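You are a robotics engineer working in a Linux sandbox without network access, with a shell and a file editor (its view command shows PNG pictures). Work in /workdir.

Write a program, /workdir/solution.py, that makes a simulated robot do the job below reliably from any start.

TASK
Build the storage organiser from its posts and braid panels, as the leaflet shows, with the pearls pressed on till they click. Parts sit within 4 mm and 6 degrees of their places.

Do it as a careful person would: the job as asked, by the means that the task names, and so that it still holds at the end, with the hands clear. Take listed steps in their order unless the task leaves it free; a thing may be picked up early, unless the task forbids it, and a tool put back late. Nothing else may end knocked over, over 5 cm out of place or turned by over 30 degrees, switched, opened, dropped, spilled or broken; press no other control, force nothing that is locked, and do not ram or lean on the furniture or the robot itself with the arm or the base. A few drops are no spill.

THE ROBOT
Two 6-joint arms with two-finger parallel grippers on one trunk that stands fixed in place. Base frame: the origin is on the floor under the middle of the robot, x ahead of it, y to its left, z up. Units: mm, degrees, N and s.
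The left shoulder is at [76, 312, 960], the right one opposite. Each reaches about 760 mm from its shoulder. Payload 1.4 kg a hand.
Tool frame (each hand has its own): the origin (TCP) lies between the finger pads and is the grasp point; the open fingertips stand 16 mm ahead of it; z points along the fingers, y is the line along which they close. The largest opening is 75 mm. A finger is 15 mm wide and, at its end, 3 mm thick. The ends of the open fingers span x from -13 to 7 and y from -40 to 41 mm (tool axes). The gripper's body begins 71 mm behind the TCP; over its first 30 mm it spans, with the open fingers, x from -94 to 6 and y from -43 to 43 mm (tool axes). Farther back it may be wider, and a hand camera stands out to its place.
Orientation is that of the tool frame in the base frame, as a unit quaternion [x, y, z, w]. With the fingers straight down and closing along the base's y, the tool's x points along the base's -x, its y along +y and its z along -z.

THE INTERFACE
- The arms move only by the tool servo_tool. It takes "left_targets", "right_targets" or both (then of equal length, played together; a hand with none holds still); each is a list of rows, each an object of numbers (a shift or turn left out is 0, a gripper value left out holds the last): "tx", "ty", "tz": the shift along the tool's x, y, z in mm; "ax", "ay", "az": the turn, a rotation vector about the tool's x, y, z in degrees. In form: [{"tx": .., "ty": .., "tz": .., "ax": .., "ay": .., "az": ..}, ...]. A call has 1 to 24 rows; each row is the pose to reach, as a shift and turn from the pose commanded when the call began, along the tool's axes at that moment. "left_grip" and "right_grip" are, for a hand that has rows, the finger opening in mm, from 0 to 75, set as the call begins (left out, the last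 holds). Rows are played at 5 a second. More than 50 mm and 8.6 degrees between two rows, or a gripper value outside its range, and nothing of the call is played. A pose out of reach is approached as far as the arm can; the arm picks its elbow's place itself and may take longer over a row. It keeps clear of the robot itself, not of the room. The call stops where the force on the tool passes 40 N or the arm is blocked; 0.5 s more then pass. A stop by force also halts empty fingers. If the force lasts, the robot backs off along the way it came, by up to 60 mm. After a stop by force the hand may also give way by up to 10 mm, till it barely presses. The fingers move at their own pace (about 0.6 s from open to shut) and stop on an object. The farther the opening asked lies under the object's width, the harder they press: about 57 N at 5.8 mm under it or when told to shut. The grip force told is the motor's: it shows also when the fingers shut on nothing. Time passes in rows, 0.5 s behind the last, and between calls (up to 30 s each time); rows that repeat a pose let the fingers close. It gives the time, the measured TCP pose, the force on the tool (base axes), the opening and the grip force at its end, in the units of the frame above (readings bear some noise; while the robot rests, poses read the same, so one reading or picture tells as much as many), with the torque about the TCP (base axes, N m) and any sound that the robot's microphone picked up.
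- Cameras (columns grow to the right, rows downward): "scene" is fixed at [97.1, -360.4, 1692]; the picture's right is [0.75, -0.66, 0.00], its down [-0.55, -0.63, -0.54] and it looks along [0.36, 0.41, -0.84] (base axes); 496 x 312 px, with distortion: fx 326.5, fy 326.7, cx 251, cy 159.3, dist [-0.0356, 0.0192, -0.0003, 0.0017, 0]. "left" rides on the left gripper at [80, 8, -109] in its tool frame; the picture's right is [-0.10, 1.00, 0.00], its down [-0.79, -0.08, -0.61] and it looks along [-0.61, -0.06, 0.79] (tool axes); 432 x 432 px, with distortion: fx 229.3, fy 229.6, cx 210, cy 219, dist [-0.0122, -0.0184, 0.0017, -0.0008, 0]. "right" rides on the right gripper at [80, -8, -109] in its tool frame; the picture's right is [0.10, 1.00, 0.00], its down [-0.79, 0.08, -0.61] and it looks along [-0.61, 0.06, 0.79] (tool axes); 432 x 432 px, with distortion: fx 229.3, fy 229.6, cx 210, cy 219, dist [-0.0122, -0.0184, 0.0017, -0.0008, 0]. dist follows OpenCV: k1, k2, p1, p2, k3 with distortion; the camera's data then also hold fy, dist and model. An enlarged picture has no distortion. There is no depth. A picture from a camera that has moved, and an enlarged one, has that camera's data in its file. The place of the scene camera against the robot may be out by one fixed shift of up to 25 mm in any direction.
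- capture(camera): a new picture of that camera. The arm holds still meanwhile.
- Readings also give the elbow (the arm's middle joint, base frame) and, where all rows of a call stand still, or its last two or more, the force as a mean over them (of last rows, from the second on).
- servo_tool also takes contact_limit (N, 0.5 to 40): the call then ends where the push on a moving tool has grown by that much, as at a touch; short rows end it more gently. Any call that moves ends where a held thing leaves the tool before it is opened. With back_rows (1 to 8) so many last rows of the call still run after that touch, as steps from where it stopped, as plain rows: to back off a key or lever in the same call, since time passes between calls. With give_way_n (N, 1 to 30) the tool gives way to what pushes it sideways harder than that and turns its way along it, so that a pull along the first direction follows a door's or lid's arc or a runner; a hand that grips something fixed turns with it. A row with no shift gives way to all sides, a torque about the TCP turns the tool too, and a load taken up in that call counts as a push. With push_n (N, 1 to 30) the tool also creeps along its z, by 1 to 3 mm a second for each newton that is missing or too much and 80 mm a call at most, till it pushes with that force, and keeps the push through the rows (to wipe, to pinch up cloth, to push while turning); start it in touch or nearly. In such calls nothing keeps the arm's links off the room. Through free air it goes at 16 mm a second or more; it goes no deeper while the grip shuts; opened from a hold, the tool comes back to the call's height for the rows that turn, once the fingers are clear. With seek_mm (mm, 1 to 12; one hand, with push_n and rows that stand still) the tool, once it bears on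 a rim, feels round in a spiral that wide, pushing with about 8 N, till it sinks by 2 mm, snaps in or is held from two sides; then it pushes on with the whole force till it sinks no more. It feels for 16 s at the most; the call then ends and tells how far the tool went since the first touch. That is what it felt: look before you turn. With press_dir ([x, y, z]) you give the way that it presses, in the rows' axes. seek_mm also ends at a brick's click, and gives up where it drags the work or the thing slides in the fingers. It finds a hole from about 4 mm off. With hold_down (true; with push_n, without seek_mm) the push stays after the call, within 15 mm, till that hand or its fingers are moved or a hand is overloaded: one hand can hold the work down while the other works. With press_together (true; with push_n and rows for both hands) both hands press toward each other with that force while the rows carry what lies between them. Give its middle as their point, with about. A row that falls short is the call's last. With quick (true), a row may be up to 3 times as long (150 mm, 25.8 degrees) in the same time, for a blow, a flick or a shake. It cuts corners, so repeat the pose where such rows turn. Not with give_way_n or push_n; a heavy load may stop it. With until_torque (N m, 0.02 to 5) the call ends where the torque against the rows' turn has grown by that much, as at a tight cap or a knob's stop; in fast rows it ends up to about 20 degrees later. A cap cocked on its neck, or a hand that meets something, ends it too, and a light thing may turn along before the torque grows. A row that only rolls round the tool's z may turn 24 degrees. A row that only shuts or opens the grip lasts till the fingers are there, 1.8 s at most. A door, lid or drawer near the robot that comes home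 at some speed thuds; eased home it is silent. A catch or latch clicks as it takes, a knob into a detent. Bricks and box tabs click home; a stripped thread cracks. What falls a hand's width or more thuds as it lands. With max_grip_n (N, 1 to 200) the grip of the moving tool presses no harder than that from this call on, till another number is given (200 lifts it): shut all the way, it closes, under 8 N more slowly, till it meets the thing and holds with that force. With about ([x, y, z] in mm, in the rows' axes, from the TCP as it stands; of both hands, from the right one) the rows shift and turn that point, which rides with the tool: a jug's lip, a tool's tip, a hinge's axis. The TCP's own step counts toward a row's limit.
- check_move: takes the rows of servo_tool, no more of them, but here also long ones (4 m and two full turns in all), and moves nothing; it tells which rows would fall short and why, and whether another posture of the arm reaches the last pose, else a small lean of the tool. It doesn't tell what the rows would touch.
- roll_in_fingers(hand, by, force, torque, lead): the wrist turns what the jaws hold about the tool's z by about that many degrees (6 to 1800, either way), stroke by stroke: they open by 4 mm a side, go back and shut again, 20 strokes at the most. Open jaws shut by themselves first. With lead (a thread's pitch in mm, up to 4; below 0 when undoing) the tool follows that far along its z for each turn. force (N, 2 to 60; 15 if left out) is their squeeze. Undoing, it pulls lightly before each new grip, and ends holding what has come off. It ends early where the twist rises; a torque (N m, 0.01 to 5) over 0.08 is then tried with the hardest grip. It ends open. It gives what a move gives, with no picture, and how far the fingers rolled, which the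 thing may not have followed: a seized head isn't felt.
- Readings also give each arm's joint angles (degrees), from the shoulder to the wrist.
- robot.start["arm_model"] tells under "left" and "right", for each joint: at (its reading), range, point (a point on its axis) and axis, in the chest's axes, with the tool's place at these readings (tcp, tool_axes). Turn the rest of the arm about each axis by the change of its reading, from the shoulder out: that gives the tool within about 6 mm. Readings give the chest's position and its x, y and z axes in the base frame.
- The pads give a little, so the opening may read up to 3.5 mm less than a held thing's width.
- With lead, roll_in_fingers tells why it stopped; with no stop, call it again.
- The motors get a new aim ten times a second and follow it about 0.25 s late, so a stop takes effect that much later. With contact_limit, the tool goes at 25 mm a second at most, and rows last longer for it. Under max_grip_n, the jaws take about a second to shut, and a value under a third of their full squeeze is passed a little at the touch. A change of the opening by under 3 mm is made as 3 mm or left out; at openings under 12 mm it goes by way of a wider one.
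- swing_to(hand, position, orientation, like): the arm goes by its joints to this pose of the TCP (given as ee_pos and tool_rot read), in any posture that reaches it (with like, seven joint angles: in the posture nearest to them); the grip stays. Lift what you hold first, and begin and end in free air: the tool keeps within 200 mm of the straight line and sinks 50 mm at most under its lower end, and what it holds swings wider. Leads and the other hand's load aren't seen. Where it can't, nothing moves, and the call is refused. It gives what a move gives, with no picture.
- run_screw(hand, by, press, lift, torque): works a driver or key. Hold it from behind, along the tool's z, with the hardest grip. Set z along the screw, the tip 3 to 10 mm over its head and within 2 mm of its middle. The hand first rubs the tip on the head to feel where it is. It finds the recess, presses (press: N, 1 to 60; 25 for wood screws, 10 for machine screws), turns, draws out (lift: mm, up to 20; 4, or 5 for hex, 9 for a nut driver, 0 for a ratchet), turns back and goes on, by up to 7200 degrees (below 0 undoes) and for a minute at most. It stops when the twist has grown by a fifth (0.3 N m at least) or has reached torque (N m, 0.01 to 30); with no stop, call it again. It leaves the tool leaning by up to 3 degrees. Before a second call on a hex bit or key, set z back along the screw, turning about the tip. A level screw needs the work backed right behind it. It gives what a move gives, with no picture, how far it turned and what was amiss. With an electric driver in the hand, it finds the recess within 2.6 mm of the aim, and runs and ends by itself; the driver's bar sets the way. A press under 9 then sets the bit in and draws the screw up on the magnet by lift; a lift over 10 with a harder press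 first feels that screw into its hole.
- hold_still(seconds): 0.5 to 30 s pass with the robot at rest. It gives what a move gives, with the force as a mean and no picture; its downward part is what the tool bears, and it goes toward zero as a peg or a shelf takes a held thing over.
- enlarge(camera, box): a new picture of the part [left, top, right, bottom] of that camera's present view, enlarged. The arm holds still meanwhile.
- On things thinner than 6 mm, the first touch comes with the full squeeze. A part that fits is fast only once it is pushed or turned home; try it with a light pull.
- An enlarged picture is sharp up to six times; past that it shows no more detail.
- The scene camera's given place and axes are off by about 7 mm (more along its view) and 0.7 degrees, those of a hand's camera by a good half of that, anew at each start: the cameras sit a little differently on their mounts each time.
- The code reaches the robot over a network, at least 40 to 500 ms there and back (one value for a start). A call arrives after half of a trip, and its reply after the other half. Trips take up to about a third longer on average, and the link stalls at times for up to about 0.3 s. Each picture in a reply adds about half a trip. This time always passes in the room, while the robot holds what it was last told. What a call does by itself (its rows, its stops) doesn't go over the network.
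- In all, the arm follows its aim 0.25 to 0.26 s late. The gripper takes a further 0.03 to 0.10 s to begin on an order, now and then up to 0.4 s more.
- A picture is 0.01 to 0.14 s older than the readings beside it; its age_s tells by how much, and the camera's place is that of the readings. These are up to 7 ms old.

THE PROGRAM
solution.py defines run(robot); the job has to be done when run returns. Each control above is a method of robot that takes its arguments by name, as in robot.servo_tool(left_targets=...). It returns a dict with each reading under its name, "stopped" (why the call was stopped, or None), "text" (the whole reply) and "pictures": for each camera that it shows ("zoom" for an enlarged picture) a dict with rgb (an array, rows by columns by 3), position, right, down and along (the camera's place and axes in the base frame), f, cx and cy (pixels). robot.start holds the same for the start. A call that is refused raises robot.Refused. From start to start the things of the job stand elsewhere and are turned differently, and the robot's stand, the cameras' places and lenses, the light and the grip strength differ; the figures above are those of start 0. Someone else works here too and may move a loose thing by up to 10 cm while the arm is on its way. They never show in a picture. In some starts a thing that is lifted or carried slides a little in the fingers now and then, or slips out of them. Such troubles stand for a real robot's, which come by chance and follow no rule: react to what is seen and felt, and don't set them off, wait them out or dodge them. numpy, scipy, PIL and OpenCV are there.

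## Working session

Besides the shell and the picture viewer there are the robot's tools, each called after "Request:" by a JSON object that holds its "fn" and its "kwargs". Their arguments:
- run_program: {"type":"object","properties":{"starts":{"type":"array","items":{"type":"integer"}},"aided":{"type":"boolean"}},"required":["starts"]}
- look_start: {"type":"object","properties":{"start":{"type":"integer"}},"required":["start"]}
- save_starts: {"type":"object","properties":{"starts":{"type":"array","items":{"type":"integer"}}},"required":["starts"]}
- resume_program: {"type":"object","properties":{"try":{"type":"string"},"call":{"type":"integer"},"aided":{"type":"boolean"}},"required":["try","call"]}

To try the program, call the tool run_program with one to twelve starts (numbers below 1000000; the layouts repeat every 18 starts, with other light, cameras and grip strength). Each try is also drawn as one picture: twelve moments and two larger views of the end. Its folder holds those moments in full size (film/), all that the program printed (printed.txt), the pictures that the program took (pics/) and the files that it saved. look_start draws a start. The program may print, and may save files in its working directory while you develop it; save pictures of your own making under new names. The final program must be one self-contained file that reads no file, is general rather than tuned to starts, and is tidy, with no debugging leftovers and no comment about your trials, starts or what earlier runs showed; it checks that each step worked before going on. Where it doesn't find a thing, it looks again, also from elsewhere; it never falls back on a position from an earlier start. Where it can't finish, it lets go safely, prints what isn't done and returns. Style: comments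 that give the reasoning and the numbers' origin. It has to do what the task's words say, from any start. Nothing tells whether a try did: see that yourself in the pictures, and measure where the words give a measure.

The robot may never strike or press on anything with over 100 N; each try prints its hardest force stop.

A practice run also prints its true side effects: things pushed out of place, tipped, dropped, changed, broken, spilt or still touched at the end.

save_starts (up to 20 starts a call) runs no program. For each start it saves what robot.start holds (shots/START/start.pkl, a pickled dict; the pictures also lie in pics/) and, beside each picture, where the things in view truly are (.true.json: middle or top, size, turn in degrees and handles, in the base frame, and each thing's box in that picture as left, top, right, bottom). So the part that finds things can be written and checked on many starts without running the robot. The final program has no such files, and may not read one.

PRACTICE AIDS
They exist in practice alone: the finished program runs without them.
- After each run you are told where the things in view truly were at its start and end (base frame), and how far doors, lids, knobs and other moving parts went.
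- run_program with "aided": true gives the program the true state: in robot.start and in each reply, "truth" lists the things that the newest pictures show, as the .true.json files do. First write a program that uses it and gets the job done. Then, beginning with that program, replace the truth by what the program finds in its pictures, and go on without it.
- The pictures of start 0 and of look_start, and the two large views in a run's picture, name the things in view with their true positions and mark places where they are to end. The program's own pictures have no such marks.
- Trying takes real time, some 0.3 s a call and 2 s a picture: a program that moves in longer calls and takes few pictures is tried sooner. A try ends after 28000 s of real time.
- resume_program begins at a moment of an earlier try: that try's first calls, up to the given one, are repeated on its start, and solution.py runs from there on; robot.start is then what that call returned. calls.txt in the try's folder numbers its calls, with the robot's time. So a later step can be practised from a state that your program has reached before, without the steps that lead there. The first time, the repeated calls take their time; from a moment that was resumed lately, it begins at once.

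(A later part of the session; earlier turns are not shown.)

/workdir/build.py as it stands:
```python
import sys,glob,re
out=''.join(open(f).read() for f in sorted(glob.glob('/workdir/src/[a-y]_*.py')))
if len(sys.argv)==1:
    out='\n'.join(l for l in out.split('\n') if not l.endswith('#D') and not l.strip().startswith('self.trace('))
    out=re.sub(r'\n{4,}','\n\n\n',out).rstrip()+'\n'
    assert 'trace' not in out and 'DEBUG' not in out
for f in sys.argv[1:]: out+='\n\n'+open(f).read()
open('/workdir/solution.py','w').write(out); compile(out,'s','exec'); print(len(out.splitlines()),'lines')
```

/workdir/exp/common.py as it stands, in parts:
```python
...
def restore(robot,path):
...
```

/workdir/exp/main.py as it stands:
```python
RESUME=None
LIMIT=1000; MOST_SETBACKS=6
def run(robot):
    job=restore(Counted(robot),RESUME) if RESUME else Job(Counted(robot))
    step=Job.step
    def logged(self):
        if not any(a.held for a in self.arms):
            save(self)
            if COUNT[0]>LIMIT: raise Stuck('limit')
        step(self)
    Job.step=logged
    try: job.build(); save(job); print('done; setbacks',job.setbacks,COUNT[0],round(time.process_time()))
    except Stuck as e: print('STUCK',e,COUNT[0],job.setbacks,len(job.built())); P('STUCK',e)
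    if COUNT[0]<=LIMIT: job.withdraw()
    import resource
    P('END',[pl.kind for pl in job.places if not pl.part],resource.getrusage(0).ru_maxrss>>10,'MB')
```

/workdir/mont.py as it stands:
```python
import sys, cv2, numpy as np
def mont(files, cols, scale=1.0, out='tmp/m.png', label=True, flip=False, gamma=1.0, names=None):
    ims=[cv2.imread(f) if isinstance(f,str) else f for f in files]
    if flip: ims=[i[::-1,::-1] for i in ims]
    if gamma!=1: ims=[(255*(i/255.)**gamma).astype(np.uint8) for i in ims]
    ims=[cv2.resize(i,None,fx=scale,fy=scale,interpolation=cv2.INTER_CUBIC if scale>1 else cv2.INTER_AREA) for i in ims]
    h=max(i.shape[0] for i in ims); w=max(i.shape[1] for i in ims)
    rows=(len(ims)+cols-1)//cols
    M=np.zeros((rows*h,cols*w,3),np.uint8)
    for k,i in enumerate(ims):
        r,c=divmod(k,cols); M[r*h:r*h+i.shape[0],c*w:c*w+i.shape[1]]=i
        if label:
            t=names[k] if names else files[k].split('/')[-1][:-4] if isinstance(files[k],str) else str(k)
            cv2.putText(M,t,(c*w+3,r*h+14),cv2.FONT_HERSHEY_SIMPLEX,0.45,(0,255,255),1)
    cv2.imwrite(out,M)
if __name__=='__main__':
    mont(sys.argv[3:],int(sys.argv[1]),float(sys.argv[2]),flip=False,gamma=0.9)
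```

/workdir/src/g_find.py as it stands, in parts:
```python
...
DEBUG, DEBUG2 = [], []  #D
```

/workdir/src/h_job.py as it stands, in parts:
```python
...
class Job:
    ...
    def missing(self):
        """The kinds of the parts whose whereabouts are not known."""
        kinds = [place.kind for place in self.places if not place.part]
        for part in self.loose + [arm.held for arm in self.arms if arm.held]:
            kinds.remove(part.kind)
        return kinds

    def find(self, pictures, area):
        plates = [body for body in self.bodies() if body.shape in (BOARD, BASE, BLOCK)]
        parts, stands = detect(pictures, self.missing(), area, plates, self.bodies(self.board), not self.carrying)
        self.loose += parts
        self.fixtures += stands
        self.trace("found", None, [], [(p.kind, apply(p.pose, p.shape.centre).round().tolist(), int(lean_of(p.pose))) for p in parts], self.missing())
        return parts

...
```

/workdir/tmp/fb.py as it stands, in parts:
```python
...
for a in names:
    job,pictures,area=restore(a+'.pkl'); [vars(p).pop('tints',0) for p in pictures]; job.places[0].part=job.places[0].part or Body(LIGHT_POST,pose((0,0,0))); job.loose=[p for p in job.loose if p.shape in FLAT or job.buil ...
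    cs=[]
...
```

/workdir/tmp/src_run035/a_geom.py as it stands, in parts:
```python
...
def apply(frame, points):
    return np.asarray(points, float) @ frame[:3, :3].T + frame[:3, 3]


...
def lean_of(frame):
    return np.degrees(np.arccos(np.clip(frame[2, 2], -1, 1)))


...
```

```bash
cd /workdir && python3 build.py exp/common.py exp/main.py && cat > tmp/h1.py <<'EOF'
from lib import *
import sys,time
cv2.setNumThreads(1)
T={'035_start50/find275':(513,156,801),'035_start50/find293':(513,156,801),'035_start60/find642':(429,245,768),'035_start60/find654':(429,245,768)}
for a in sys.argv[1:]:
    job,pictures,area=restore(a+'.pkl'); [vars(p).pop('tints',0) for p in pictures]; t=time.time(); DEBUG2.clear()
    print(a,job.missing(),bool(job.carrying),area.min(0).round(),area.max(0).round())
    ps=job.find(pictures,area)
    print('%.0fs'%(time.time()-t),[(p.kind,apply(p.pose,p.shape.centre).round().tolist(),int(lean_of(p.pose))) for p in ps])
    for d in DEBUG2[:8]: print('  ',d[0],d[1],d[2].round(),[(x[0],x[1],x[2],x[3],x[4].tolist()) for x in d[4]])
EOF
(timeout 400 python3 tmp/h1.py 035_start50/find275 > tmp/o1.txt 2>&1 &) ; timeout 400 python3 tmp/h1.py 035_start60/find642 2>&1 | cut -c1-260; sleep 5; cut -c1-260 tmp/o1.txt; cat exp/common.py | head -70
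```

```text
2692 lines
035_start60/find642 ['pearl'] True [280.  -7. 749.] [662. 473. 749.]
9s []
   0 False [508.  28. 757.] []
   0 False [420.  12. 772.] []
   0 False [436.  16. 772.] []
   0 False [432.   0. 772.] []
   0 False [448.   4. 772.] []
   0 False [404.  20. 772.] []
   0 False [493. 104. 757.] []
   0 False [481. 104. 772.] []
035_start50/find275 ['dark post'] True [356. -47. 749.] [625. 218. 749.]
8s [('dark post', [514.0, 159.0, 801.0], 0)]
   0 False [612. 177. 757.] []
   0 False [608. 173. 772.] [(0.33, 'dark ', 1, 0.0, [554.0, 160.0, 780.0])]
   0 False [512. 153. 772.] [(0.81, 'dark ', 0, 0.0, [514.0, 159.0, 801.0])]
import pickle, os, time
np.set_printoptions(precision=1,suppress=True,linewidth=200)
LOG=open('log.txt','w'); COUNT=[0,0]
def P(*a): print(*[round(float(x),2) if isinstance(x,(float,np.floating)) else x for x in a],file=LOG,flush=True)
def dbg(pic,bodies,name,others=()):
    scale=1.25
    im=cv2.resize((255*(pic.rgb[...,::-1]/255.)**.7).astype(np.uint8),None,fx=scale,fy=scale,interpolation=cv2.INTER_CUBIC)
    cols=[(0,255,0),(0,0,255),(255,0,255),(255,255,0),(255,0,0)]
    for i,b in enumerate(bodies):
        for u,v in pic.project(apply(b.pose,pic.visible_edges(b,list(bodies)+list(others))[:,:3])):
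            cv2.circle(im,(int(round((u+.5)*scale-.5)),int(round((v+.5)*scale-.5))),1,cols[i%5],-1)
    cv2.imwrite(name+'.jpg',im[::-1,::-1])
def _trace(self,what,pic,bodies,*a):
    P('  ',COUNT[0],what,*a)
    for i,p in enumerate(pic or []): dbg(p,bodies,'d%04d%s'%(COUNT[0],'abcdefghij'[i]),[q.hand for q in pic])
Job.trace=_trace
class Counted:
    def __init__(s,r): s.r=r; s.start=r.start; s.Refused=r.Refused
    def __getattr__(s,n):
        f=getattr(s.r,n)
        def g(**k):
            COUNT[0]+=1; r=f(**k)
            odd=[l[:200] for l in r['text'].split('\n') if l and not l.startswith(('t:','left_','right_','chest','stops so far','left joints allow','right joints allow'))]
            if odd and n not in ('capture','enlarge'): P('  !',COUNT[0],n,odd)
            return r
        return g
def save(job,extra=None):
    G={id(v):k for k,v in globals().items() if isinstance(v,(Shape,type)) and getattr(v,'__module__','')==Job.__module__}
    class Pk(pickle.Pickler):
        def persistent_id(s,o): return 'robot' if o is job.robot else G.get(id(o))
    if extra:
        with open('find%d.pkl'%COUNT[0],'wb') as f: return Pk(f).dump((job,*extra))
    with open('state%d.pkl'%COUNT[0],'wb') as f: Pk(f).dump(job)
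    P('== saved',COUNT[0],round(time.process_time()),round(time.time()-T0))
def restore(robot,path):
    class Up(pickle.Unpickler):
        def persistent_load(s,k): return robot if k=='robot' else globals()[k]
    COUNT[0]=int(path.split('state')[1][:-4])
    job=Up(open('/workdir/runs/'+path,'rb')).load()
    for a in job.arms: a.home=pose((330, 400 * a.side, 995), tool_axes(0, 14))
    for b in job.bodies(): b.__dict__.setdefault('stand',None); b.__dict__.setdefault('home',b.pose)
    for a in job.arms: a.__dict__.setdefault('failed_at',[])
    job.aim=job.doubt=None
    for p in job.loose:
        if p.shape in (PANEL,DIVIDER) and not p.stand:
            p.stand=min([b for b in job.fixtures if b.shape is STAND],key=lambda b:np.linalg.norm(b.pose[:3,3]-p.pose[:3,3])); p.stand.pose=flat(*p.pose[:3,3],yaw_of(p.pose))
    return job
_find=Job.find
def _saving(self,pictures,area,*a):
    if self.missing() and len(pictures)<20: save(self,(pictures,area))
    return _find(self,pictures,area,*a)
Job.find=_saving
cv2.setNumThreads(1)
T0=time.time()
```

```bash
cd /workdir && sed -i 's/job.places\[0\].part=job.places\[0\].part or/job.carrying=job.carrying or 1; job.places[0].part=job.places[0].part or/' tmp/fb.py && (timeout 1100 python3 tmp/fb.py 0 > tmp/fb0.txt 2>&1 &) ; (timeout 1100 python3 tmp/fb.py 1 > tmp/fb1.txt 2>&1 &) ; cat src/a_geom.py src/b_parts.py
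```

```text
import contextlib
import copy
import functools
import itertools

import cv2
import numpy as np
from scipy.spatial import ConvexHull, cKDTree
from scipy.spatial.distance import cdist
from scipy.spatial.transform import Rotation

# ---------------------------------------------------------------- geometry
# A pose is a 4 x 4 matrix. Lengths are mm, angles degrees.

EX, EY, EZ = np.eye(3)


def turn(vector):
    return cv2.Rodrigues(np.radians(np.asarray(vector, float)))[0]


def turn_of(matrix):
    return np.degrees(cv2.Rodrigues(np.ascontiguousarray(matrix))[0][:, 0])


def pose(shift=(0, 0, 0), rot=None):
    out = np.eye(4)
    out[:3, 3] = shift
    if rot is not None:
        out[:3, :3] = rot
    return out


def pose6(six):
    return pose(six[:3], turn(six[3:6]))


def six_of(frame):
    return np.r_[frame[:3, 3], turn_of(frame[:3, :3])]


def flat(x, y, z, yaw):
    return pose((x, y, z), turn((0, 0, yaw)))


def inv(frame):
    return pose(-frame[:3, :3].T @ frame[:3, 3], frame[:3, :3].T)


def apply(frame, points):
    return np.asarray(points, float) @ frame[:3, :3].T + frame[:3, 3]


def shifted(frame, shift):
    return pose(frame[:3, 3] + shift, frame[:3, :3])


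def yaw_of(frame):
    return np.degrees(np.arctan2(frame[1, 0], frame[0, 0]))


def lean_of(frame):
    return np.degrees(np.arccos(np.clip(frame[2, 2], -1, 1)))


def wrap(angle, period=360.0):
    return (angle + period / 2) % period - period / 2


def unit(vector):
    return vector / np.maximum(np.linalg.norm(vector, axis=-1, keepdims=True), 1e-9)


def tool_axes(yaw, tilt, side=0.0):
    """Fingers down, leaned by tilt away from the camera and by side along the closing line."""
    return turn((0, 0, yaw)) @ turn((0, -tilt, 0)) @ turn((side, 0, 0)) @ np.diag([-1.0, 1, -1])


class Solid:
    """A convex body, kept as its corners and its faces (normal . point <= offset)."""

    def __init__(self, corners, faces=None):
        self.corners = np.asarray(corners, float)
        if faces is None:
            faces = np.unique(np.round(ConvexHull(self.corners).equations, 5), axis=0)
        self.faces = faces

    def at(self, frame):
        return Solid(apply(frame, self.corners), self.faces @ inv(frame))

    def hides(self, eye, points, grow=-0.15):
        """Whether the sight line from eye to each point passes through the body."""
        start = self.faces[:, :3] @ eye + self.faces[:, 3] - grow
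        rate = (points - eye) @ self.faces[:, :3].T
        rate[np.abs(rate) < 1e-9] = 1e-9
        cross = -start / rate
        enter = np.where(rate < 0, cross, 0).max(1)
        leave = np.where(rate > 0, cross, 1).min(1)
        return enter < leave

    def distance(self, points):
        """A lower bound of each point's distance, negative inside."""
        return (points @ self.faces[:, :3].T + self.faces[:, 3]).max(-1)


def box(x0, x1, y0, y1, z0, z1):
    faces = np.c_[np.r_[-np.eye(3), np.eye(3)], [min(x0, x1), min(y0, y1), min(z0, z1),
                                                 -max(x0, x1), -max(y0, y1), -max(z0, z1)]]
    return Solid(list(itertools.product((x0, x1), (y0, y1), (z0, z1))), faces)


def lines(segments, step):
    """Samples along straight edges: rows of point (3), direction (3) and polarity.

    Polarity +1 means that the picture is brighter on the left of the direction, as seen
    from the camera; 0 leaves it open.
    """
    rows = []
    for a, b, *sign in segments:
        a, b = np.array(a, float), np.array(b, float)
        length = np.linalg.norm(b - a)
        trim = min(0.22, 1.5 / length)
        for t in np.linspace(trim, 1 - trim, max(2, int(round(length / step)) + 1)):
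            rows.append(np.r_[a + t * (b - a), (b - a) / length, sign[0] if sign else 0])
    return np.array(rows)


def ring(corners, sign=0):
    return [(a, b, sign) for a, b in zip(corners, list(corners[1:]) + [corners[0]])]


def square(x, y, z, half):
    return [(x - half, y - half, z), (x + half, y - half, z),
            (x + half, y + half, z), (x - half, y + half, z)]


# ---------------------------------------------------------------- the kit
# Sizes were measured in enlarged pictures of the parts.

BOARD_Z = 749.0                  # top of the black work board; the table is 9 mm lower
TABLE_Z = 740.0
BASE_Z = 765.0                   # top of the base
PITCH = 100.0                    # between neighbouring holes of the base
HOLE = 6.3                       # half width of a hole
TENON, TENON_LENGTH = 5.8, 12.0  # half width and length of a post's foot
POST_HEIGHT = 66.0               # from its shoulder to its top
CORE, LUG, GROOVE = 6.0, 11.0, 3.9
STUD_RADIUS, STUD_HEIGHT = 2.95, 8.5
BALL_RADIUS, BALL_Z = 12.0, 18.3
COLLAR_RADIUS, COLLAR_HEIGHT = 11.1, 11.0
PANEL_HALF, PANEL_THICK, PANEL_HEIGHT, STILE = 43.0, 3.0, 62.0, 5.0
LEAF_Y, LEAF_HALF = 18.5, 6.2    # a leaf's middle from the panel's, and half its height
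DIVIDER_HEIGHT, HANDLE_WIDTH, HANDLE_Z = 108.0, 70.0, 88.0
CORNERS = [(1, 1), (-1, 1), (-1, -1), (1, -1)]


class Shape:
    """Convex solids for hiding and collisions, and the edges that a camera can see."""

    def __init__(self, solids, segments, step, curved=None):
        self.solids, self.curved, self.leaves = solids, curved, np.zeros((0, 3))
        self.straight = lines(segments, step) if segments else np.zeros((0, 7))
        corners = np.vstack([solid.corners for solid in solids] or [np.zeros((1, 3))])
        self.centre, self.half = (corners.max(0) + corners.min(0)) / 2, np.ptp(corners, axis=0) / 2
        self.height = 2 * self.half[2]
        self.bounds = box(*np.c_[corners.min(0), corners.max(0)].ravel())

    def skin(self):
        """Points all over the bounding box, about 11 mm apart."""
        cells = np.stack(np.meshgrid(*[np.linspace(-1, 1, int(h / 5.5) + 2) for h in self.half]), -1)
        return self.centre + self.half * cells[np.abs(cells).max(-1) == 1]

    def edges(self, eye):
        rows = self.straight
        for solid in self.solids:
            rows = rows[~solid.hides(eye, rows[:, :3], -0.35)]
        return np.r_[rows, self.curved(eye)] if self.curved else rows


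def circle(centre, axis, radius, count):
    u = unit(np.cross(axis, EX if abs(axis[0]) < 0.9 else EY))
    v = np.cross(axis, u)
    angle = np.linspace(0, 2 * np.pi, count, endpoint=False)[:, None]
    out = np.cos(angle) * u + np.sin(angle) * v
    return np.c_[centre + radius * out, np.cross(axis, out), np.zeros(count)]


def flanks(eye, radius, z0, z1, count):
    """The two outlines of an upright cylinder."""
    spread = np.arccos(min(1.0, radius / max(np.hypot(*eye[:2]), 1e-6)))
    angles = np.arctan2(eye[1], eye[0]) + np.array([-spread, spread])
    return np.array([(radius * np.cos(a), radius * np.sin(a), z, 0, 0, 1, 0)
                     for a in angles for z in np.linspace(z0, z1, count)])


def prism(radius, z0, z1):
    return Solid(np.r_[circle(z0 * EZ, EZ, radius, 12), circle(z1 * EZ, EZ, radius, 12)][:, :3])


def stud_edges(eye):
    rim = circle((POST_HEIGHT + STUD_HEIGHT) * EZ, EZ, STUD_RADIUS - 1.3, 12)
    foot = circle(POST_HEIGHT * EZ, EZ, STUD_RADIUS, 16)
    return np.r_[flanks(eye, STUD_RADIUS, POST_HEIGHT + 1, POST_HEIGHT + 6, 5),
                 rim[rim[:, :2] @ eye[:2] < 0], foot[foot[:, :2] @ eye[:2] > 0]]


def post_shape(stud):
    """A square core with a lug at each corner; the origin is at the shoulder over the tenon."""
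    top = POST_HEIGHT
    solids = [box(-CORE, CORE, -CORE, CORE, 0, top),
              box(-TENON, TENON, -TENON, TENON, -TENON_LENGTH, 0)]
    segments = ring(square(0, 0, -TENON_LENGTH, TENON))
    outer, inner = LUG - 0.2, GROOVE + 0.2    # the lugs' edges are slightly rounded
    for sx, sy in CORNERS:
        solids.append(box(sx * GROOVE, sx * LUG, sy * GROOVE, sy * LUG, 0, top))
        outline = [(sx * x, sy * y) for x, y in
                   [(CORE, inner), (outer, inner), (outer, outer), (inner, outer), (inner, CORE)]]
        segments += [((x, y, 1), (x, y, top - 1)) for x, y in outline[1:4]]
        for z in (0.2, top - 0.2):
            segments += [((*a, z), (*b, z)) for a, b in zip(outline, outline[1:])] * 2
        segments += [((sx * TENON, sy * TENON, -TENON_LENGTH), (sx * TENON, sy * TENON, 0))] * 2
    for axis in (turn((0, 0, 90 * k)) for k in range(4)):
        segments.append((axis @ (CORE - 0.2, -GROOVE, top - 0.2), axis @ (CORE - 0.2, GROOVE, top - 0.2)))
    if stud:
        solids.append(prism(STUD_RADIUS, top, top + STUD_HEIGHT - 0.7))
    return Shape(solids, segments, 3.5, stud_edges if stud else None)


def pearl_edges(eye):
    """The ball's outline, the collar's flanks and rims, and the socket's mouth."""
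    centre = BALL_Z * EZ
    reach = np.linalg.norm(eye - centre)
    toward = (eye - centre) / reach
    ball = circle(centre + toward * BALL_RADIUS ** 2 / reach, toward,
                  BALL_RADIUS * np.sqrt(1 - (BALL_RADIUS / reach) ** 2), 56)
    ball = ball[~COLLAR.hides(eye, ball[:, :3], 0.5) & (ball[:, 2] > COLLAR_HEIGHT + 1)]
    rows = [flanks(eye, COLLAR_RADIUS, 1.5, COLLAR_HEIGHT - 1.5, 7)]
    for z, facing in ((0.2, eye[2] < 0), (COLLAR_HEIGHT - 0.2, eye[2] > COLLAR_HEIGHT)):
        rim = circle(z * EZ, EZ, COLLAR_RADIUS - 0.15, 40)
        rows.append(rim[facing | (((eye[:2] - rim[:, :2]) * rim[:, :2]).sum(1) > 0)])
    if eye[2] < -0.25 * reach:
        rows.append(circle(0 * EZ, EZ, 4.1, 16))
    rows = np.vstack(rows)
    sight = rows[:, :3] - eye
    along = np.clip((sight @ (centre - eye)) / (sight ** 2).sum(1), 0, 1)
    clear = np.linalg.norm(eye + along[:, None] * sight - centre, axis=1) > BALL_RADIUS + 0.2
    return np.r_[ball, rows[clear]]


def plate_shape(xs, ys, half_x, half_y, thick):
    """A drilled plate; the origin is the middle of its top, which is lighter than its holes."""
    holes = [edge for x in xs for y in ys for edge in ring(square(x, y, 0, HOLE), -1)]
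    return Shape([box(-half_x, half_x, -half_y, half_y, -thick, 0)], holes, 2.0)


def block_shape(half_x, half_y, height):
    low, high = ([(half_x * sx, half_y * sy, z) for sx, sy in CORNERS] for z in (0, height))
    return Shape([box(-half_x, half_x, -half_y, half_y, 0, height)], ring(low) + ring(high) + list(zip(low, high)), 4.0)


def panel_shape():
    """Rope between two wooden stiles; the origin is the middle of the foot, x the face's normal.

    The rows of rope look alike, so it is the stiles' ends and the two leaves that tell the height.
    """
    t, w, h = PANEL_THICK, PANEL_HALF, PANEL_HEIGHT
    segments = [((x, y - 2, z), (x, y + 2, z)) for x in (-t, t) for y in (-20, 20) for z in (0, h)]
    for outer, inner in ((w, w - STILE), (-w, STILE - w)):
        segments += [((x, y, 0), (x, y, h)) for x in (-t, t) for y in (outer, inner)]
        for z in (0, h):
            corners = np.array([(-t, inner, z), (-t, outer, z), (t, outer, z), (t, inner, z)])
            for a, b in zip(corners, corners[1:]):
                segments += [(a + share * (b - a), b - share * (b - a)) for share in (0, 0.1, 0.25)]
    leaves = []
    for face, y, up in itertools.product((-1, 1), (-LEAF_Y, LEAF_Y), (-1, 1)):
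        z = h / 2 + up * LEAF_HALF
        segments += [((face * t, y - half, z), (face * t, y + half, z), face * up) for half in (4, 7)]
        leaves += [(face * t, y + along, h / 2 + up * above) for along, above in
                   [(-9, 1), (9, 1), (-5, 4), (5, 4), (0, 5), (0, 2)]]
    shape = Shape([box(-t, t, -w, w, 0, h)], segments, 4.0)
    shape.leaves = np.array(leaves)
    return shape


def divider_shape():
    """A board of a panel's size with a handle on top."""
    def slab(outline):
        return Solid([(x, y, z) for x in (-PANEL_THICK, PANEL_THICK) for y, z in outline])

    def mirrored(half):
        return half + [(-y, z) for y, z in half[::-1]]

    foot = [(PANEL_HALF, 0), (PANEL_HALF, PANEL_HEIGHT), (35, 68)]
    handle = [(35, 96), (31.5, 104.5), (23, DIVIDER_HEIGHT)]
    slot = [(15, 78), (22, 81), (25, 88), (22, 95), (15, 98)]
    solids = [slab(mirrored(foot)), slab(mirrored([(35, 68), (35, 78)])), slab(mirrored([(34, 98)] + handle[1:]))]
    solids += [box(-PANEL_THICK, PANEL_THICK, sign * 25, sign * 35, 78, 98) for sign in (-1, 1)]
    segments = [edge for x in (-PANEL_THICK, PANEL_THICK) for outline in (foot + handle, slot)
                for edge in ring([(x, y, z) for y, z in mirrored(outline)])]
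    segments += [((-PANEL_THICK, y, z), (PANEL_THICK, y, z)) for y, z in mirrored(foot[:2])]
    return Shape(solids, segments, 4.0)


COLLAR = prism(COLLAR_RADIUS, 0, COLLAR_HEIGHT)
PEARL = Shape([COLLAR, Solid(np.vstack([circle((BALL_Z + BALL_RADIUS * np.sin(a)) * EZ, EZ,
                                               BALL_RADIUS * np.cos(a), 8)[:, :3]
                                        for a in np.radians([-35, 0, 35, 70])]))],
              [], 0, pearl_edges)
LIGHT_POST, DARK_POST = post_shape(True), post_shape(False)
BASE = plate_shape((-PITCH / 2, PITCH / 2), (-PITCH, 0, PITCH), 70.5, 120.5, 16)
BLOCK = plate_shape((-35, 35), (-60, 0, 60), 55, 80, 13)
STAND = block_shape(10, 51.5, 14.5)
BOARD = Shape([box(-160, 160, -440, 440, TABLE_Z - BOARD_Z, 0)],
              ring([(160 * sx, 440 * sy, 0) for sx, sy in CORNERS]), 12)
LEAFLET = Shape([box(0, 15, -210, 210, 0, 297)], ring([(0, -210, 0), (0, 210, 0), (0, 210, 297), (0, -210, 297)]), 12)
PANEL, DIVIDER = panel_shape(), divider_shape()
FLAT = (PANEL, DIVIDER)
LEAF_PATCH = np.array(list(itertools.product((-5, 5), (-34, 34), (21, 41))))      # a panel's leaves, with 3 mm to spare
SHAPES = {"light post": LIGHT_POST, "dark post": DARK_POST, "red panel": PANEL,
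          "green panel": PANEL, "divider": DIVIDER, "pearl": PEARL}
```

```bash
cd /workdir && cat src/c_vision.py
```

```text
# ---------------------------------------------------------------- seeing


class Body:
    """A rigid thing whose pose can be fitted. A hand is a body that carries a camera."""

    def __init__(self, shape, frame, kind=""):
        self.shape, self.pose, self.kind = shape, frame, kind
        self.shade = self.moves = 0
        self.stand = None        # for a panel or the divider, the stand that holds it upright
        self.home = frame        # where a part rested before it was taken


class Picture:
    """One picture, taken from hand (a Body) by the camera at mount in the tool's frame."""

    def __init__(self, raw):
        self.rgb = np.array(raw["rgb"], np.uint8)
        self.focal = np.array([raw["f"], raw.get("fy", raw["f"])])
        self.centre = np.array([raw["cx"], raw["cy"]])
        self.dist = raw.get("dist")
        axes = np.array([raw["right"], raw["down"], raw["along"]]).T
        self.read = pose(raw["position"], Rotation.from_matrix(axes).as_matrix())
        self.hand = self.mount = self.side = None

    @property
    def camera(self):
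        return self.hand.pose @ self.mount

    def pixels(self, points):
        """Where points, given in the camera's frame, appear."""
        xy = points[..., :2] / np.maximum(points[..., 2:], 5)
        if self.dist is not None:
            k1, k2, p1, p2 = self.dist[:4]
            x, y = xy[..., 0], xy[..., 1]
            r2 = np.minimum(x * x + y * y, 2.2)
            gain = 1 + k1 * r2 + k2 * r2 * r2
            xy = np.stack([x * gain + 2 * p1 * x * y + p2 * (r2 + 2 * x * x),
                           y * gain + p1 * (r2 + 2 * y * y) + 2 * p2 * x * y], -1)
        return xy * self.focal + self.centre

    def project(self, points):
        return self.pixels(apply(inv(self.camera), points))

    def inside(self, uv, border=3):
        limit = np.array(self.rgb.shape[1::-1]) - 1 - border
        return ((uv > border) & (uv < limit)).all(-1)

    def sample(self, uv, image=None):
        image = self.rgb if image is None else image
        flat_uv = np.clip(uv.reshape(-1, 2), -9, 9999).astype(np.float32)
        count = len(flat_uv)
        grid = np.resize(flat_uv, (count // 1024 + 1, 1024, 2))
        out = cv2.remap(image, grid, None, cv2.INTER_LINEAR, borderMode=cv2.BORDER_REPLICATE)
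        return out.reshape(-1, image.shape[2])[:count].reshape(uv.shape[:-1] + image.shape[2:]).astype(np.float32)

    def hidden(self, points, bodies, grow=0.8):
        """Which points are out of sight behind the fingers or these bodies."""
        eye = self.camera[:3, 3]
        out = np.zeros(len(points), bool)
        for body in [self.hand, *bodies]:
            frame = inv(body.pose)
            local_eye, local = apply(frame, eye), apply(frame, points)
            near = body.shape.bounds.hides(local_eye, local, grow) & ~out
            if near.any():
                out[near] = np.any([solid.hides(local_eye, local[near], grow) for solid in body.shape.solids], 0)
        return out

    def visible_edges(self, body, others):
        rows = body.shape.edges(apply(inv(body.pose), self.camera[:3, 3]))
        points = apply(body.pose, rows[:, :3])
        local = apply(inv(self.camera), points)
        keep = self.inside(self.pixels(local)) & (local[:, 2] > 20)
        if body is not self.hand:
            keep[keep] = ~self.hidden(points[keep], [o for o in others if o is not body])
        return rows[keep]

    def normals(self, frame, rows):
        """Pixels and edge normals of a body's edge samples, the body being at frame."""
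        local = inv(self.camera) @ frame
        uv = self.pixels(apply(local, rows[:, :3]))
        along = unit(self.pixels(apply(local, rows[:, :3] + 0.2 * rows[:, 3:6])) - uv)
        return uv, np.c_[along[:, 1], -along[:, 0]]

    def find_edges(self, uv, normal, polarity, reach):
        """The likeliest edge within reach (px) along each normal, and its contrast."""
        offsets = np.arange(-np.ceil(reach) - 2, np.ceil(reach) + 2.01, 0.5)
        grid = uv[:, None] + offsets[None, :, None] * normal[:, None]
        along = np.c_[-normal[:, 1], normal[:, 0]][:, None]
        profile = sum(self.sample(grid + k * along) for k in (-1.5, -0.5, 0.5, 1.5)) / 4
        step = profile[:, 4:] + profile[:, 3:-1] - profile[:, 1:-3] - profile[:, :-4]
        size = np.linalg.norm(step, axis=2)
        size[step.sum(2) * polarity[:, None] < 0] = 0
        peak = (size[:, 1:-1] >= size[:, :-2]) & (size[:, 1:-1] > size[:, 2:])
        contrast = peak * size[:, 1:-1] / (profile.sum(2)[:, 3:-3] + 120)
        offsets = offsets[3:-3]
        best = np.argmax(np.sqrt(contrast) * np.exp(-0.5 * (offsets / reach) ** 2), 1)
        row = np.arange(len(best))
        a, b, c = (size[row, best + k] for k in range(3))
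        found = offsets[best] + 0.25 * np.clip((a - c) / np.minimum(a - 2 * b + c, -1e-6), -1, 1)
        return uv + found[:, None] * normal, contrast[row, best]

    @functools.lru_cache(30)
    def edge_map(self, blur):
        """The local structure tensor of the log colours, which lighting leaves much alone."""
        log = cv2.GaussianBlur(np.log(np.float32(self.rgb) + 30), (0, 0), max(0.7, 0.5 * blur))
        gx, gy = (cv2.Sobel(log, cv2.CV_32F, *d, scale=max(1, blur ** 0.5) / 8) for d in ((1, 0), (0, 1)))
        tensor = np.dstack([(gx * gx).sum(2), (gx * gy).sum(2), (gy * gy).sum(2)])
        return cv2.GaussianBlur(tensor, (0, 0), 0.7 * blur)

    def edge_score(self, uv, normal, blur):
        """From 0 to 1: how clearly an edge with this normal passes through each pixel."""
        xx, xy, yy = np.moveaxis(self.sample(uv, self.edge_map(round(max(blur, 0.5) * 2) / 2)), -1, 0)
        nx, ny = normal[..., 0], normal[..., 1]
        across = np.maximum(xx * nx * nx + 2 * xy * nx * ny + yy * ny * ny, 0)
        strength = np.maximum(np.sqrt(across) - 1.5 * np.sqrt(np.maximum(xx + yy - across, 0)), 0)
        return strength / (strength + 0.06) * self.inside(uv)

    def tints(self):
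        """From 0 to 255, how far each pixel stands out from those round it: as wood or gold, as a leaf, as a board."""
        red, green, blue = np.moveaxis(np.log(cv2.GaussianBlur(np.float32(self.rgb), (0, 0), 1) + 10), -1, 0)

        def peaks(cue, angle):
            size = int(self.focal[0] * np.radians(angle))
            return cv2.morphologyEx(cue, cv2.MORPH_TOPHAT, np.ones((size, size), np.uint8))
        warm, broad = (peaks(np.minimum(red - blue, 2 * (green - blue)), angle) for angle in (12, 32))
        leaf = np.maximum(peaks(red - green - np.maximum(green - blue, 0), 4), 1.5 * peaks(green - red, 4) - 0.15)
        return np.uint8(255 * np.sqrt(np.clip(np.dstack([warm, leaf, broad]) - 0.15, 0, 0.7) / 0.7))

    def leaf_match(self, body, shifts, others):
        """For each shift of a body, how many of the points on its leaves show red or green; and of how many."""
        eye, points = apply(inv(body.pose), self.camera[:3, 3]), body.shape.leaves
        points = apply(body.pose, points[points[:, 0] * unit(eye)[0] > 0.8])
        if len(points):
            points = points[self.inside(self.project(points)) & ~self.hidden(points, [o for o in others if o is not body])]
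        if not len(points):
            return np.zeros(len(shifts)), 0
        red, green, _ = np.moveaxis(np.log(self.sample(self.project(points + shifts[:, None])) + 10), -1, 0)
        return np.clip(np.maximum(red - green - 0.5, green - red - 0.2) / 0.4, 0, 1).sum(1), len(points)

    def bleached(self, panels):
        """A copy in which the leaves of these panels are grey, so that they are not taken for those of another."""
        mask = np.zeros(self.rgb.shape[:2], np.uint8)
        for panel in panels:
            corners = apply(inv(self.camera) @ panel.pose, LEAF_PATCH)
            if corners[:, 2].min() > 30:
                cv2.fillConvexPoly(mask, cv2.convexHull(np.int32(np.clip(self.pixels(corners), -2000, 2000))), 1)
        twin = copy.copy(self)
        twin.rgb = np.where(mask[..., None], self.rgb.max(2, keepdims=True), self.rgb)
        vars(twin).pop("tints", None)
        return twin

    def scale(self, point):
        """Pixels per mm at a point."""
        return self.focal[0] / max(apply(inv(self.camera), point)[2], 30)


class Fit:
    """Fits the poses of bodies and hands to the edges in pictures, held by soft ties."""

    def __init__(self, pictures, others=()):
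        self.pictures, self.others = list(pictures), list(others)
        self.free, self.shown, self.ties = [], [], []
        self.counts, self.support, self.information = {}, {}, None

    def tie(self, body, sigma, frame=None, to=None, axes=None, shown=True):
        """body lies at frame (on the body to, else in the room) within sigma.

        sigma holds three shifts and three turns, along the axes of the pose axes, which is
        given in the body's own frame.
        """
        if frame is None:
            frame = body.pose if to is None else inv(to.pose) @ body.pose
        self.ties.append((body, to, frame, np.eye(4) if axes is None else axes, np.array(sigma, float)))
        if body not in self.free:
            self.free.append(body)
            if shown:
                self.shown.append(body)
        return self

    def tie_hands(self, shift=0.7, angle=0.15):
        """The calibrated arm is good to about this much (its gears' play remains)."""
        for hand in {id(p.hand): p.hand for p in self.pictures}.values():
            self.tie(hand, [shift] * 3 + [angle] * 3, shown=False)
        return self

    def slot(self, body):
        return slice(6 * self.free.index(body), 6 * self.free.index(body) + 6)

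    def measure(self, reach):
        found = []
        for picture in self.pictures:
            for body in self.shown:
                rows = picture.visible_edges(body, self.shown + self.others)
                if len(rows):
                    scale = picture.scale(apply(body.pose, rows[:, :3].mean(0)))
                    pixels = float(np.clip(reach * scale, 1.5, 25))
                    uv, normal = picture.normals(body.pose, rows)
                    edge, contrast = picture.find_edges(uv, normal, rows[:, 6], pixels)
                    found.append((picture, body, rows[:, :3], edge, normal, contrast, pixels, scale))
        return found

    def step(self, found):
        size = 6 * len(self.free)
        matrix, gradient = np.zeros((size, size)), np.zeros(size)
        self.counts = {body: np.zeros(2) for body in self.shown}
        for picture, body, points, edge, normal, contrast, pixels, scale in found:
            to_camera = inv(picture.camera) @ body.pose
            local = apply(to_camera, points)
            miss = ((picture.pixels(local) - edge) * normal).sum(1)
            slope = np.c_[normal, -(normal * local[:, :2]).sum(1) / local[:, 2]] * picture.focal[0] / local[:, 2:]
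            rows = np.zeros((len(miss), size))
            in_body = slope @ to_camera[:3, :3]
            rows[:, self.slot(body)] = np.c_[in_body, np.radians(np.cross(points, in_body))]
            if picture.hand in self.free:
                in_hand = slope @ picture.mount[:3, :3].T
                lever = apply(picture.mount, local)
                rows[:, self.slot(picture.hand)] -= np.c_[in_hand, np.radians(np.cross(lever, in_hand))]
            # Samples on one edge share their errors, so each counts as rather noisy.
            noise = np.hypot(0.45, 0.2 * scale)
            weight = np.clip(contrast / 0.08 - 0.25, 0, 1) / (1 + (miss / (0.55 * pixels)) ** 2) ** 2 / noise ** 2
            matrix += rows.T @ (weight[:, None] * rows)
            gradient += rows.T @ (weight * miss)
            self.counts[body] += ((contrast > 0.03) & (np.abs(miss) < max(0.7, 0.4 * scale))).sum(), len(miss)
        self.support = {body: self.borne_out([body]) for body in self.shown}
        self.information = matrix.copy()
        for body, to, frame, axes, sigma in self.ties:
            relative = body.pose if to is None else inv(to.pose) @ body.pose
            miss = six_of(inv(frame @ axes) @ relative @ axes) / sigma
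            rows = np.zeros((6, size))
            rows[:, self.slot(body)] = adjoint(inv(axes)) / sigma[:, None]
            if to in self.free:
                rows[:, self.slot(to)] = -adjoint(inv(relative @ axes)) / sigma[:, None]
            matrix += rows.T @ rows
            gradient += rows.T @ miss
        change = -np.linalg.solve(matrix, gradient)
        for body in self.free:
            body.pose = body.pose @ pose6(change[self.slot(body)])

    def borne_out(self, bodies):
        """The share and the number of these bodies' edge samples that the pictures confirm."""
        good, total = sum(self.counts[body] for body in bodies)
        return good / max(total, 1), int(good)

    def solve(self, reaches=(2.5, 1.5, 0.9, 0.6)):
        """reaches: how far (mm) to look for each edge, pass by pass."""
        for reach in reaches:
            found = self.measure(reach)
            for _ in range(3):
                self.step(found)
        return self


def adjoint(frame):
    """Carries a small motion (mm, degrees) from a frame's axes to those of its parent."""
    rot = frame[:3, :3]
    out = np.zeros((6, 6))
    out[:3, :3] = out[3:, 3:] = rot
    out[:3, 3:] = np.radians(np.cross(frame[:3, 3], rot.T).T)
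    return out


def best_shift(pictures, bodies, shifts, step, others=()):
    """The shift at which some bodies, moved together, match the pictures best, and its score."""
    total, count = np.zeros(len(shifts)), 10
    for picture, body in itertools.product(pictures, bodies):
        rows = picture.visible_edges(body, others)
        rows = rows[::max(1, len(rows) // 130)]
        if len(rows) >= 8:
            _, normal = picture.normals(body.pose, rows)
            points = apply(body.pose, rows[:, :3])
            blur = 0.4 * step * picture.scale(points.mean(0))
            total += picture.edge_score(picture.project(points + shifts[:, None]), normal[None], blur).sum(1)
            vivid, points = picture.leaf_match(body, shifts, others)
            total, count = total + 2 * vivid, count + len(rows) + 2 * points
    # Among equals, the smallest shift wins.
    index = np.argmax(total - 0.01 * np.linalg.norm(shifts, axis=1))
    return shifts[index], total[index] / count


def search(pictures, body, frames, shifts, step, others=()):
    """Moves body to the best of the frames, each tried at all shifts; returns the score."""
    best = (-1.0, body.pose)
    for body.pose in frames:
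        shift, score = best_shift(pictures, [body], shifts, step, others)
        if score > best[0]:
            best = (score, shifted(body.pose, shift))
    body.pose = best[1]
    return best[0]


def grid(reach, step, first=EX, second=EY, second_reach=None):
    """Shifts that cover a rectangle."""
    a, b = (np.linspace(-r, r, 2 * int(round(r / step)) + 1)
            for r in (reach, reach if second_reach is None else second_reach))
    return (a[:, None, None] * first + b[None, :, None] * second).reshape(-1, 3)


def across_sight(picture, point, reach, step):
    """Shifts that cover a cube round a point, coarsely along the line of sight."""
    sight = unit(point - picture.camera[:3, 3])
    first = unit(np.cross(sight, picture.camera[:3, 1]))
    plane = grid(reach, step, first, np.cross(sight, first))
    return np.vstack([plane + depth * sight for depth in np.linspace(-reach, reach, 2 * int(reach / 5) + 1) * (reach >= 5)])
```

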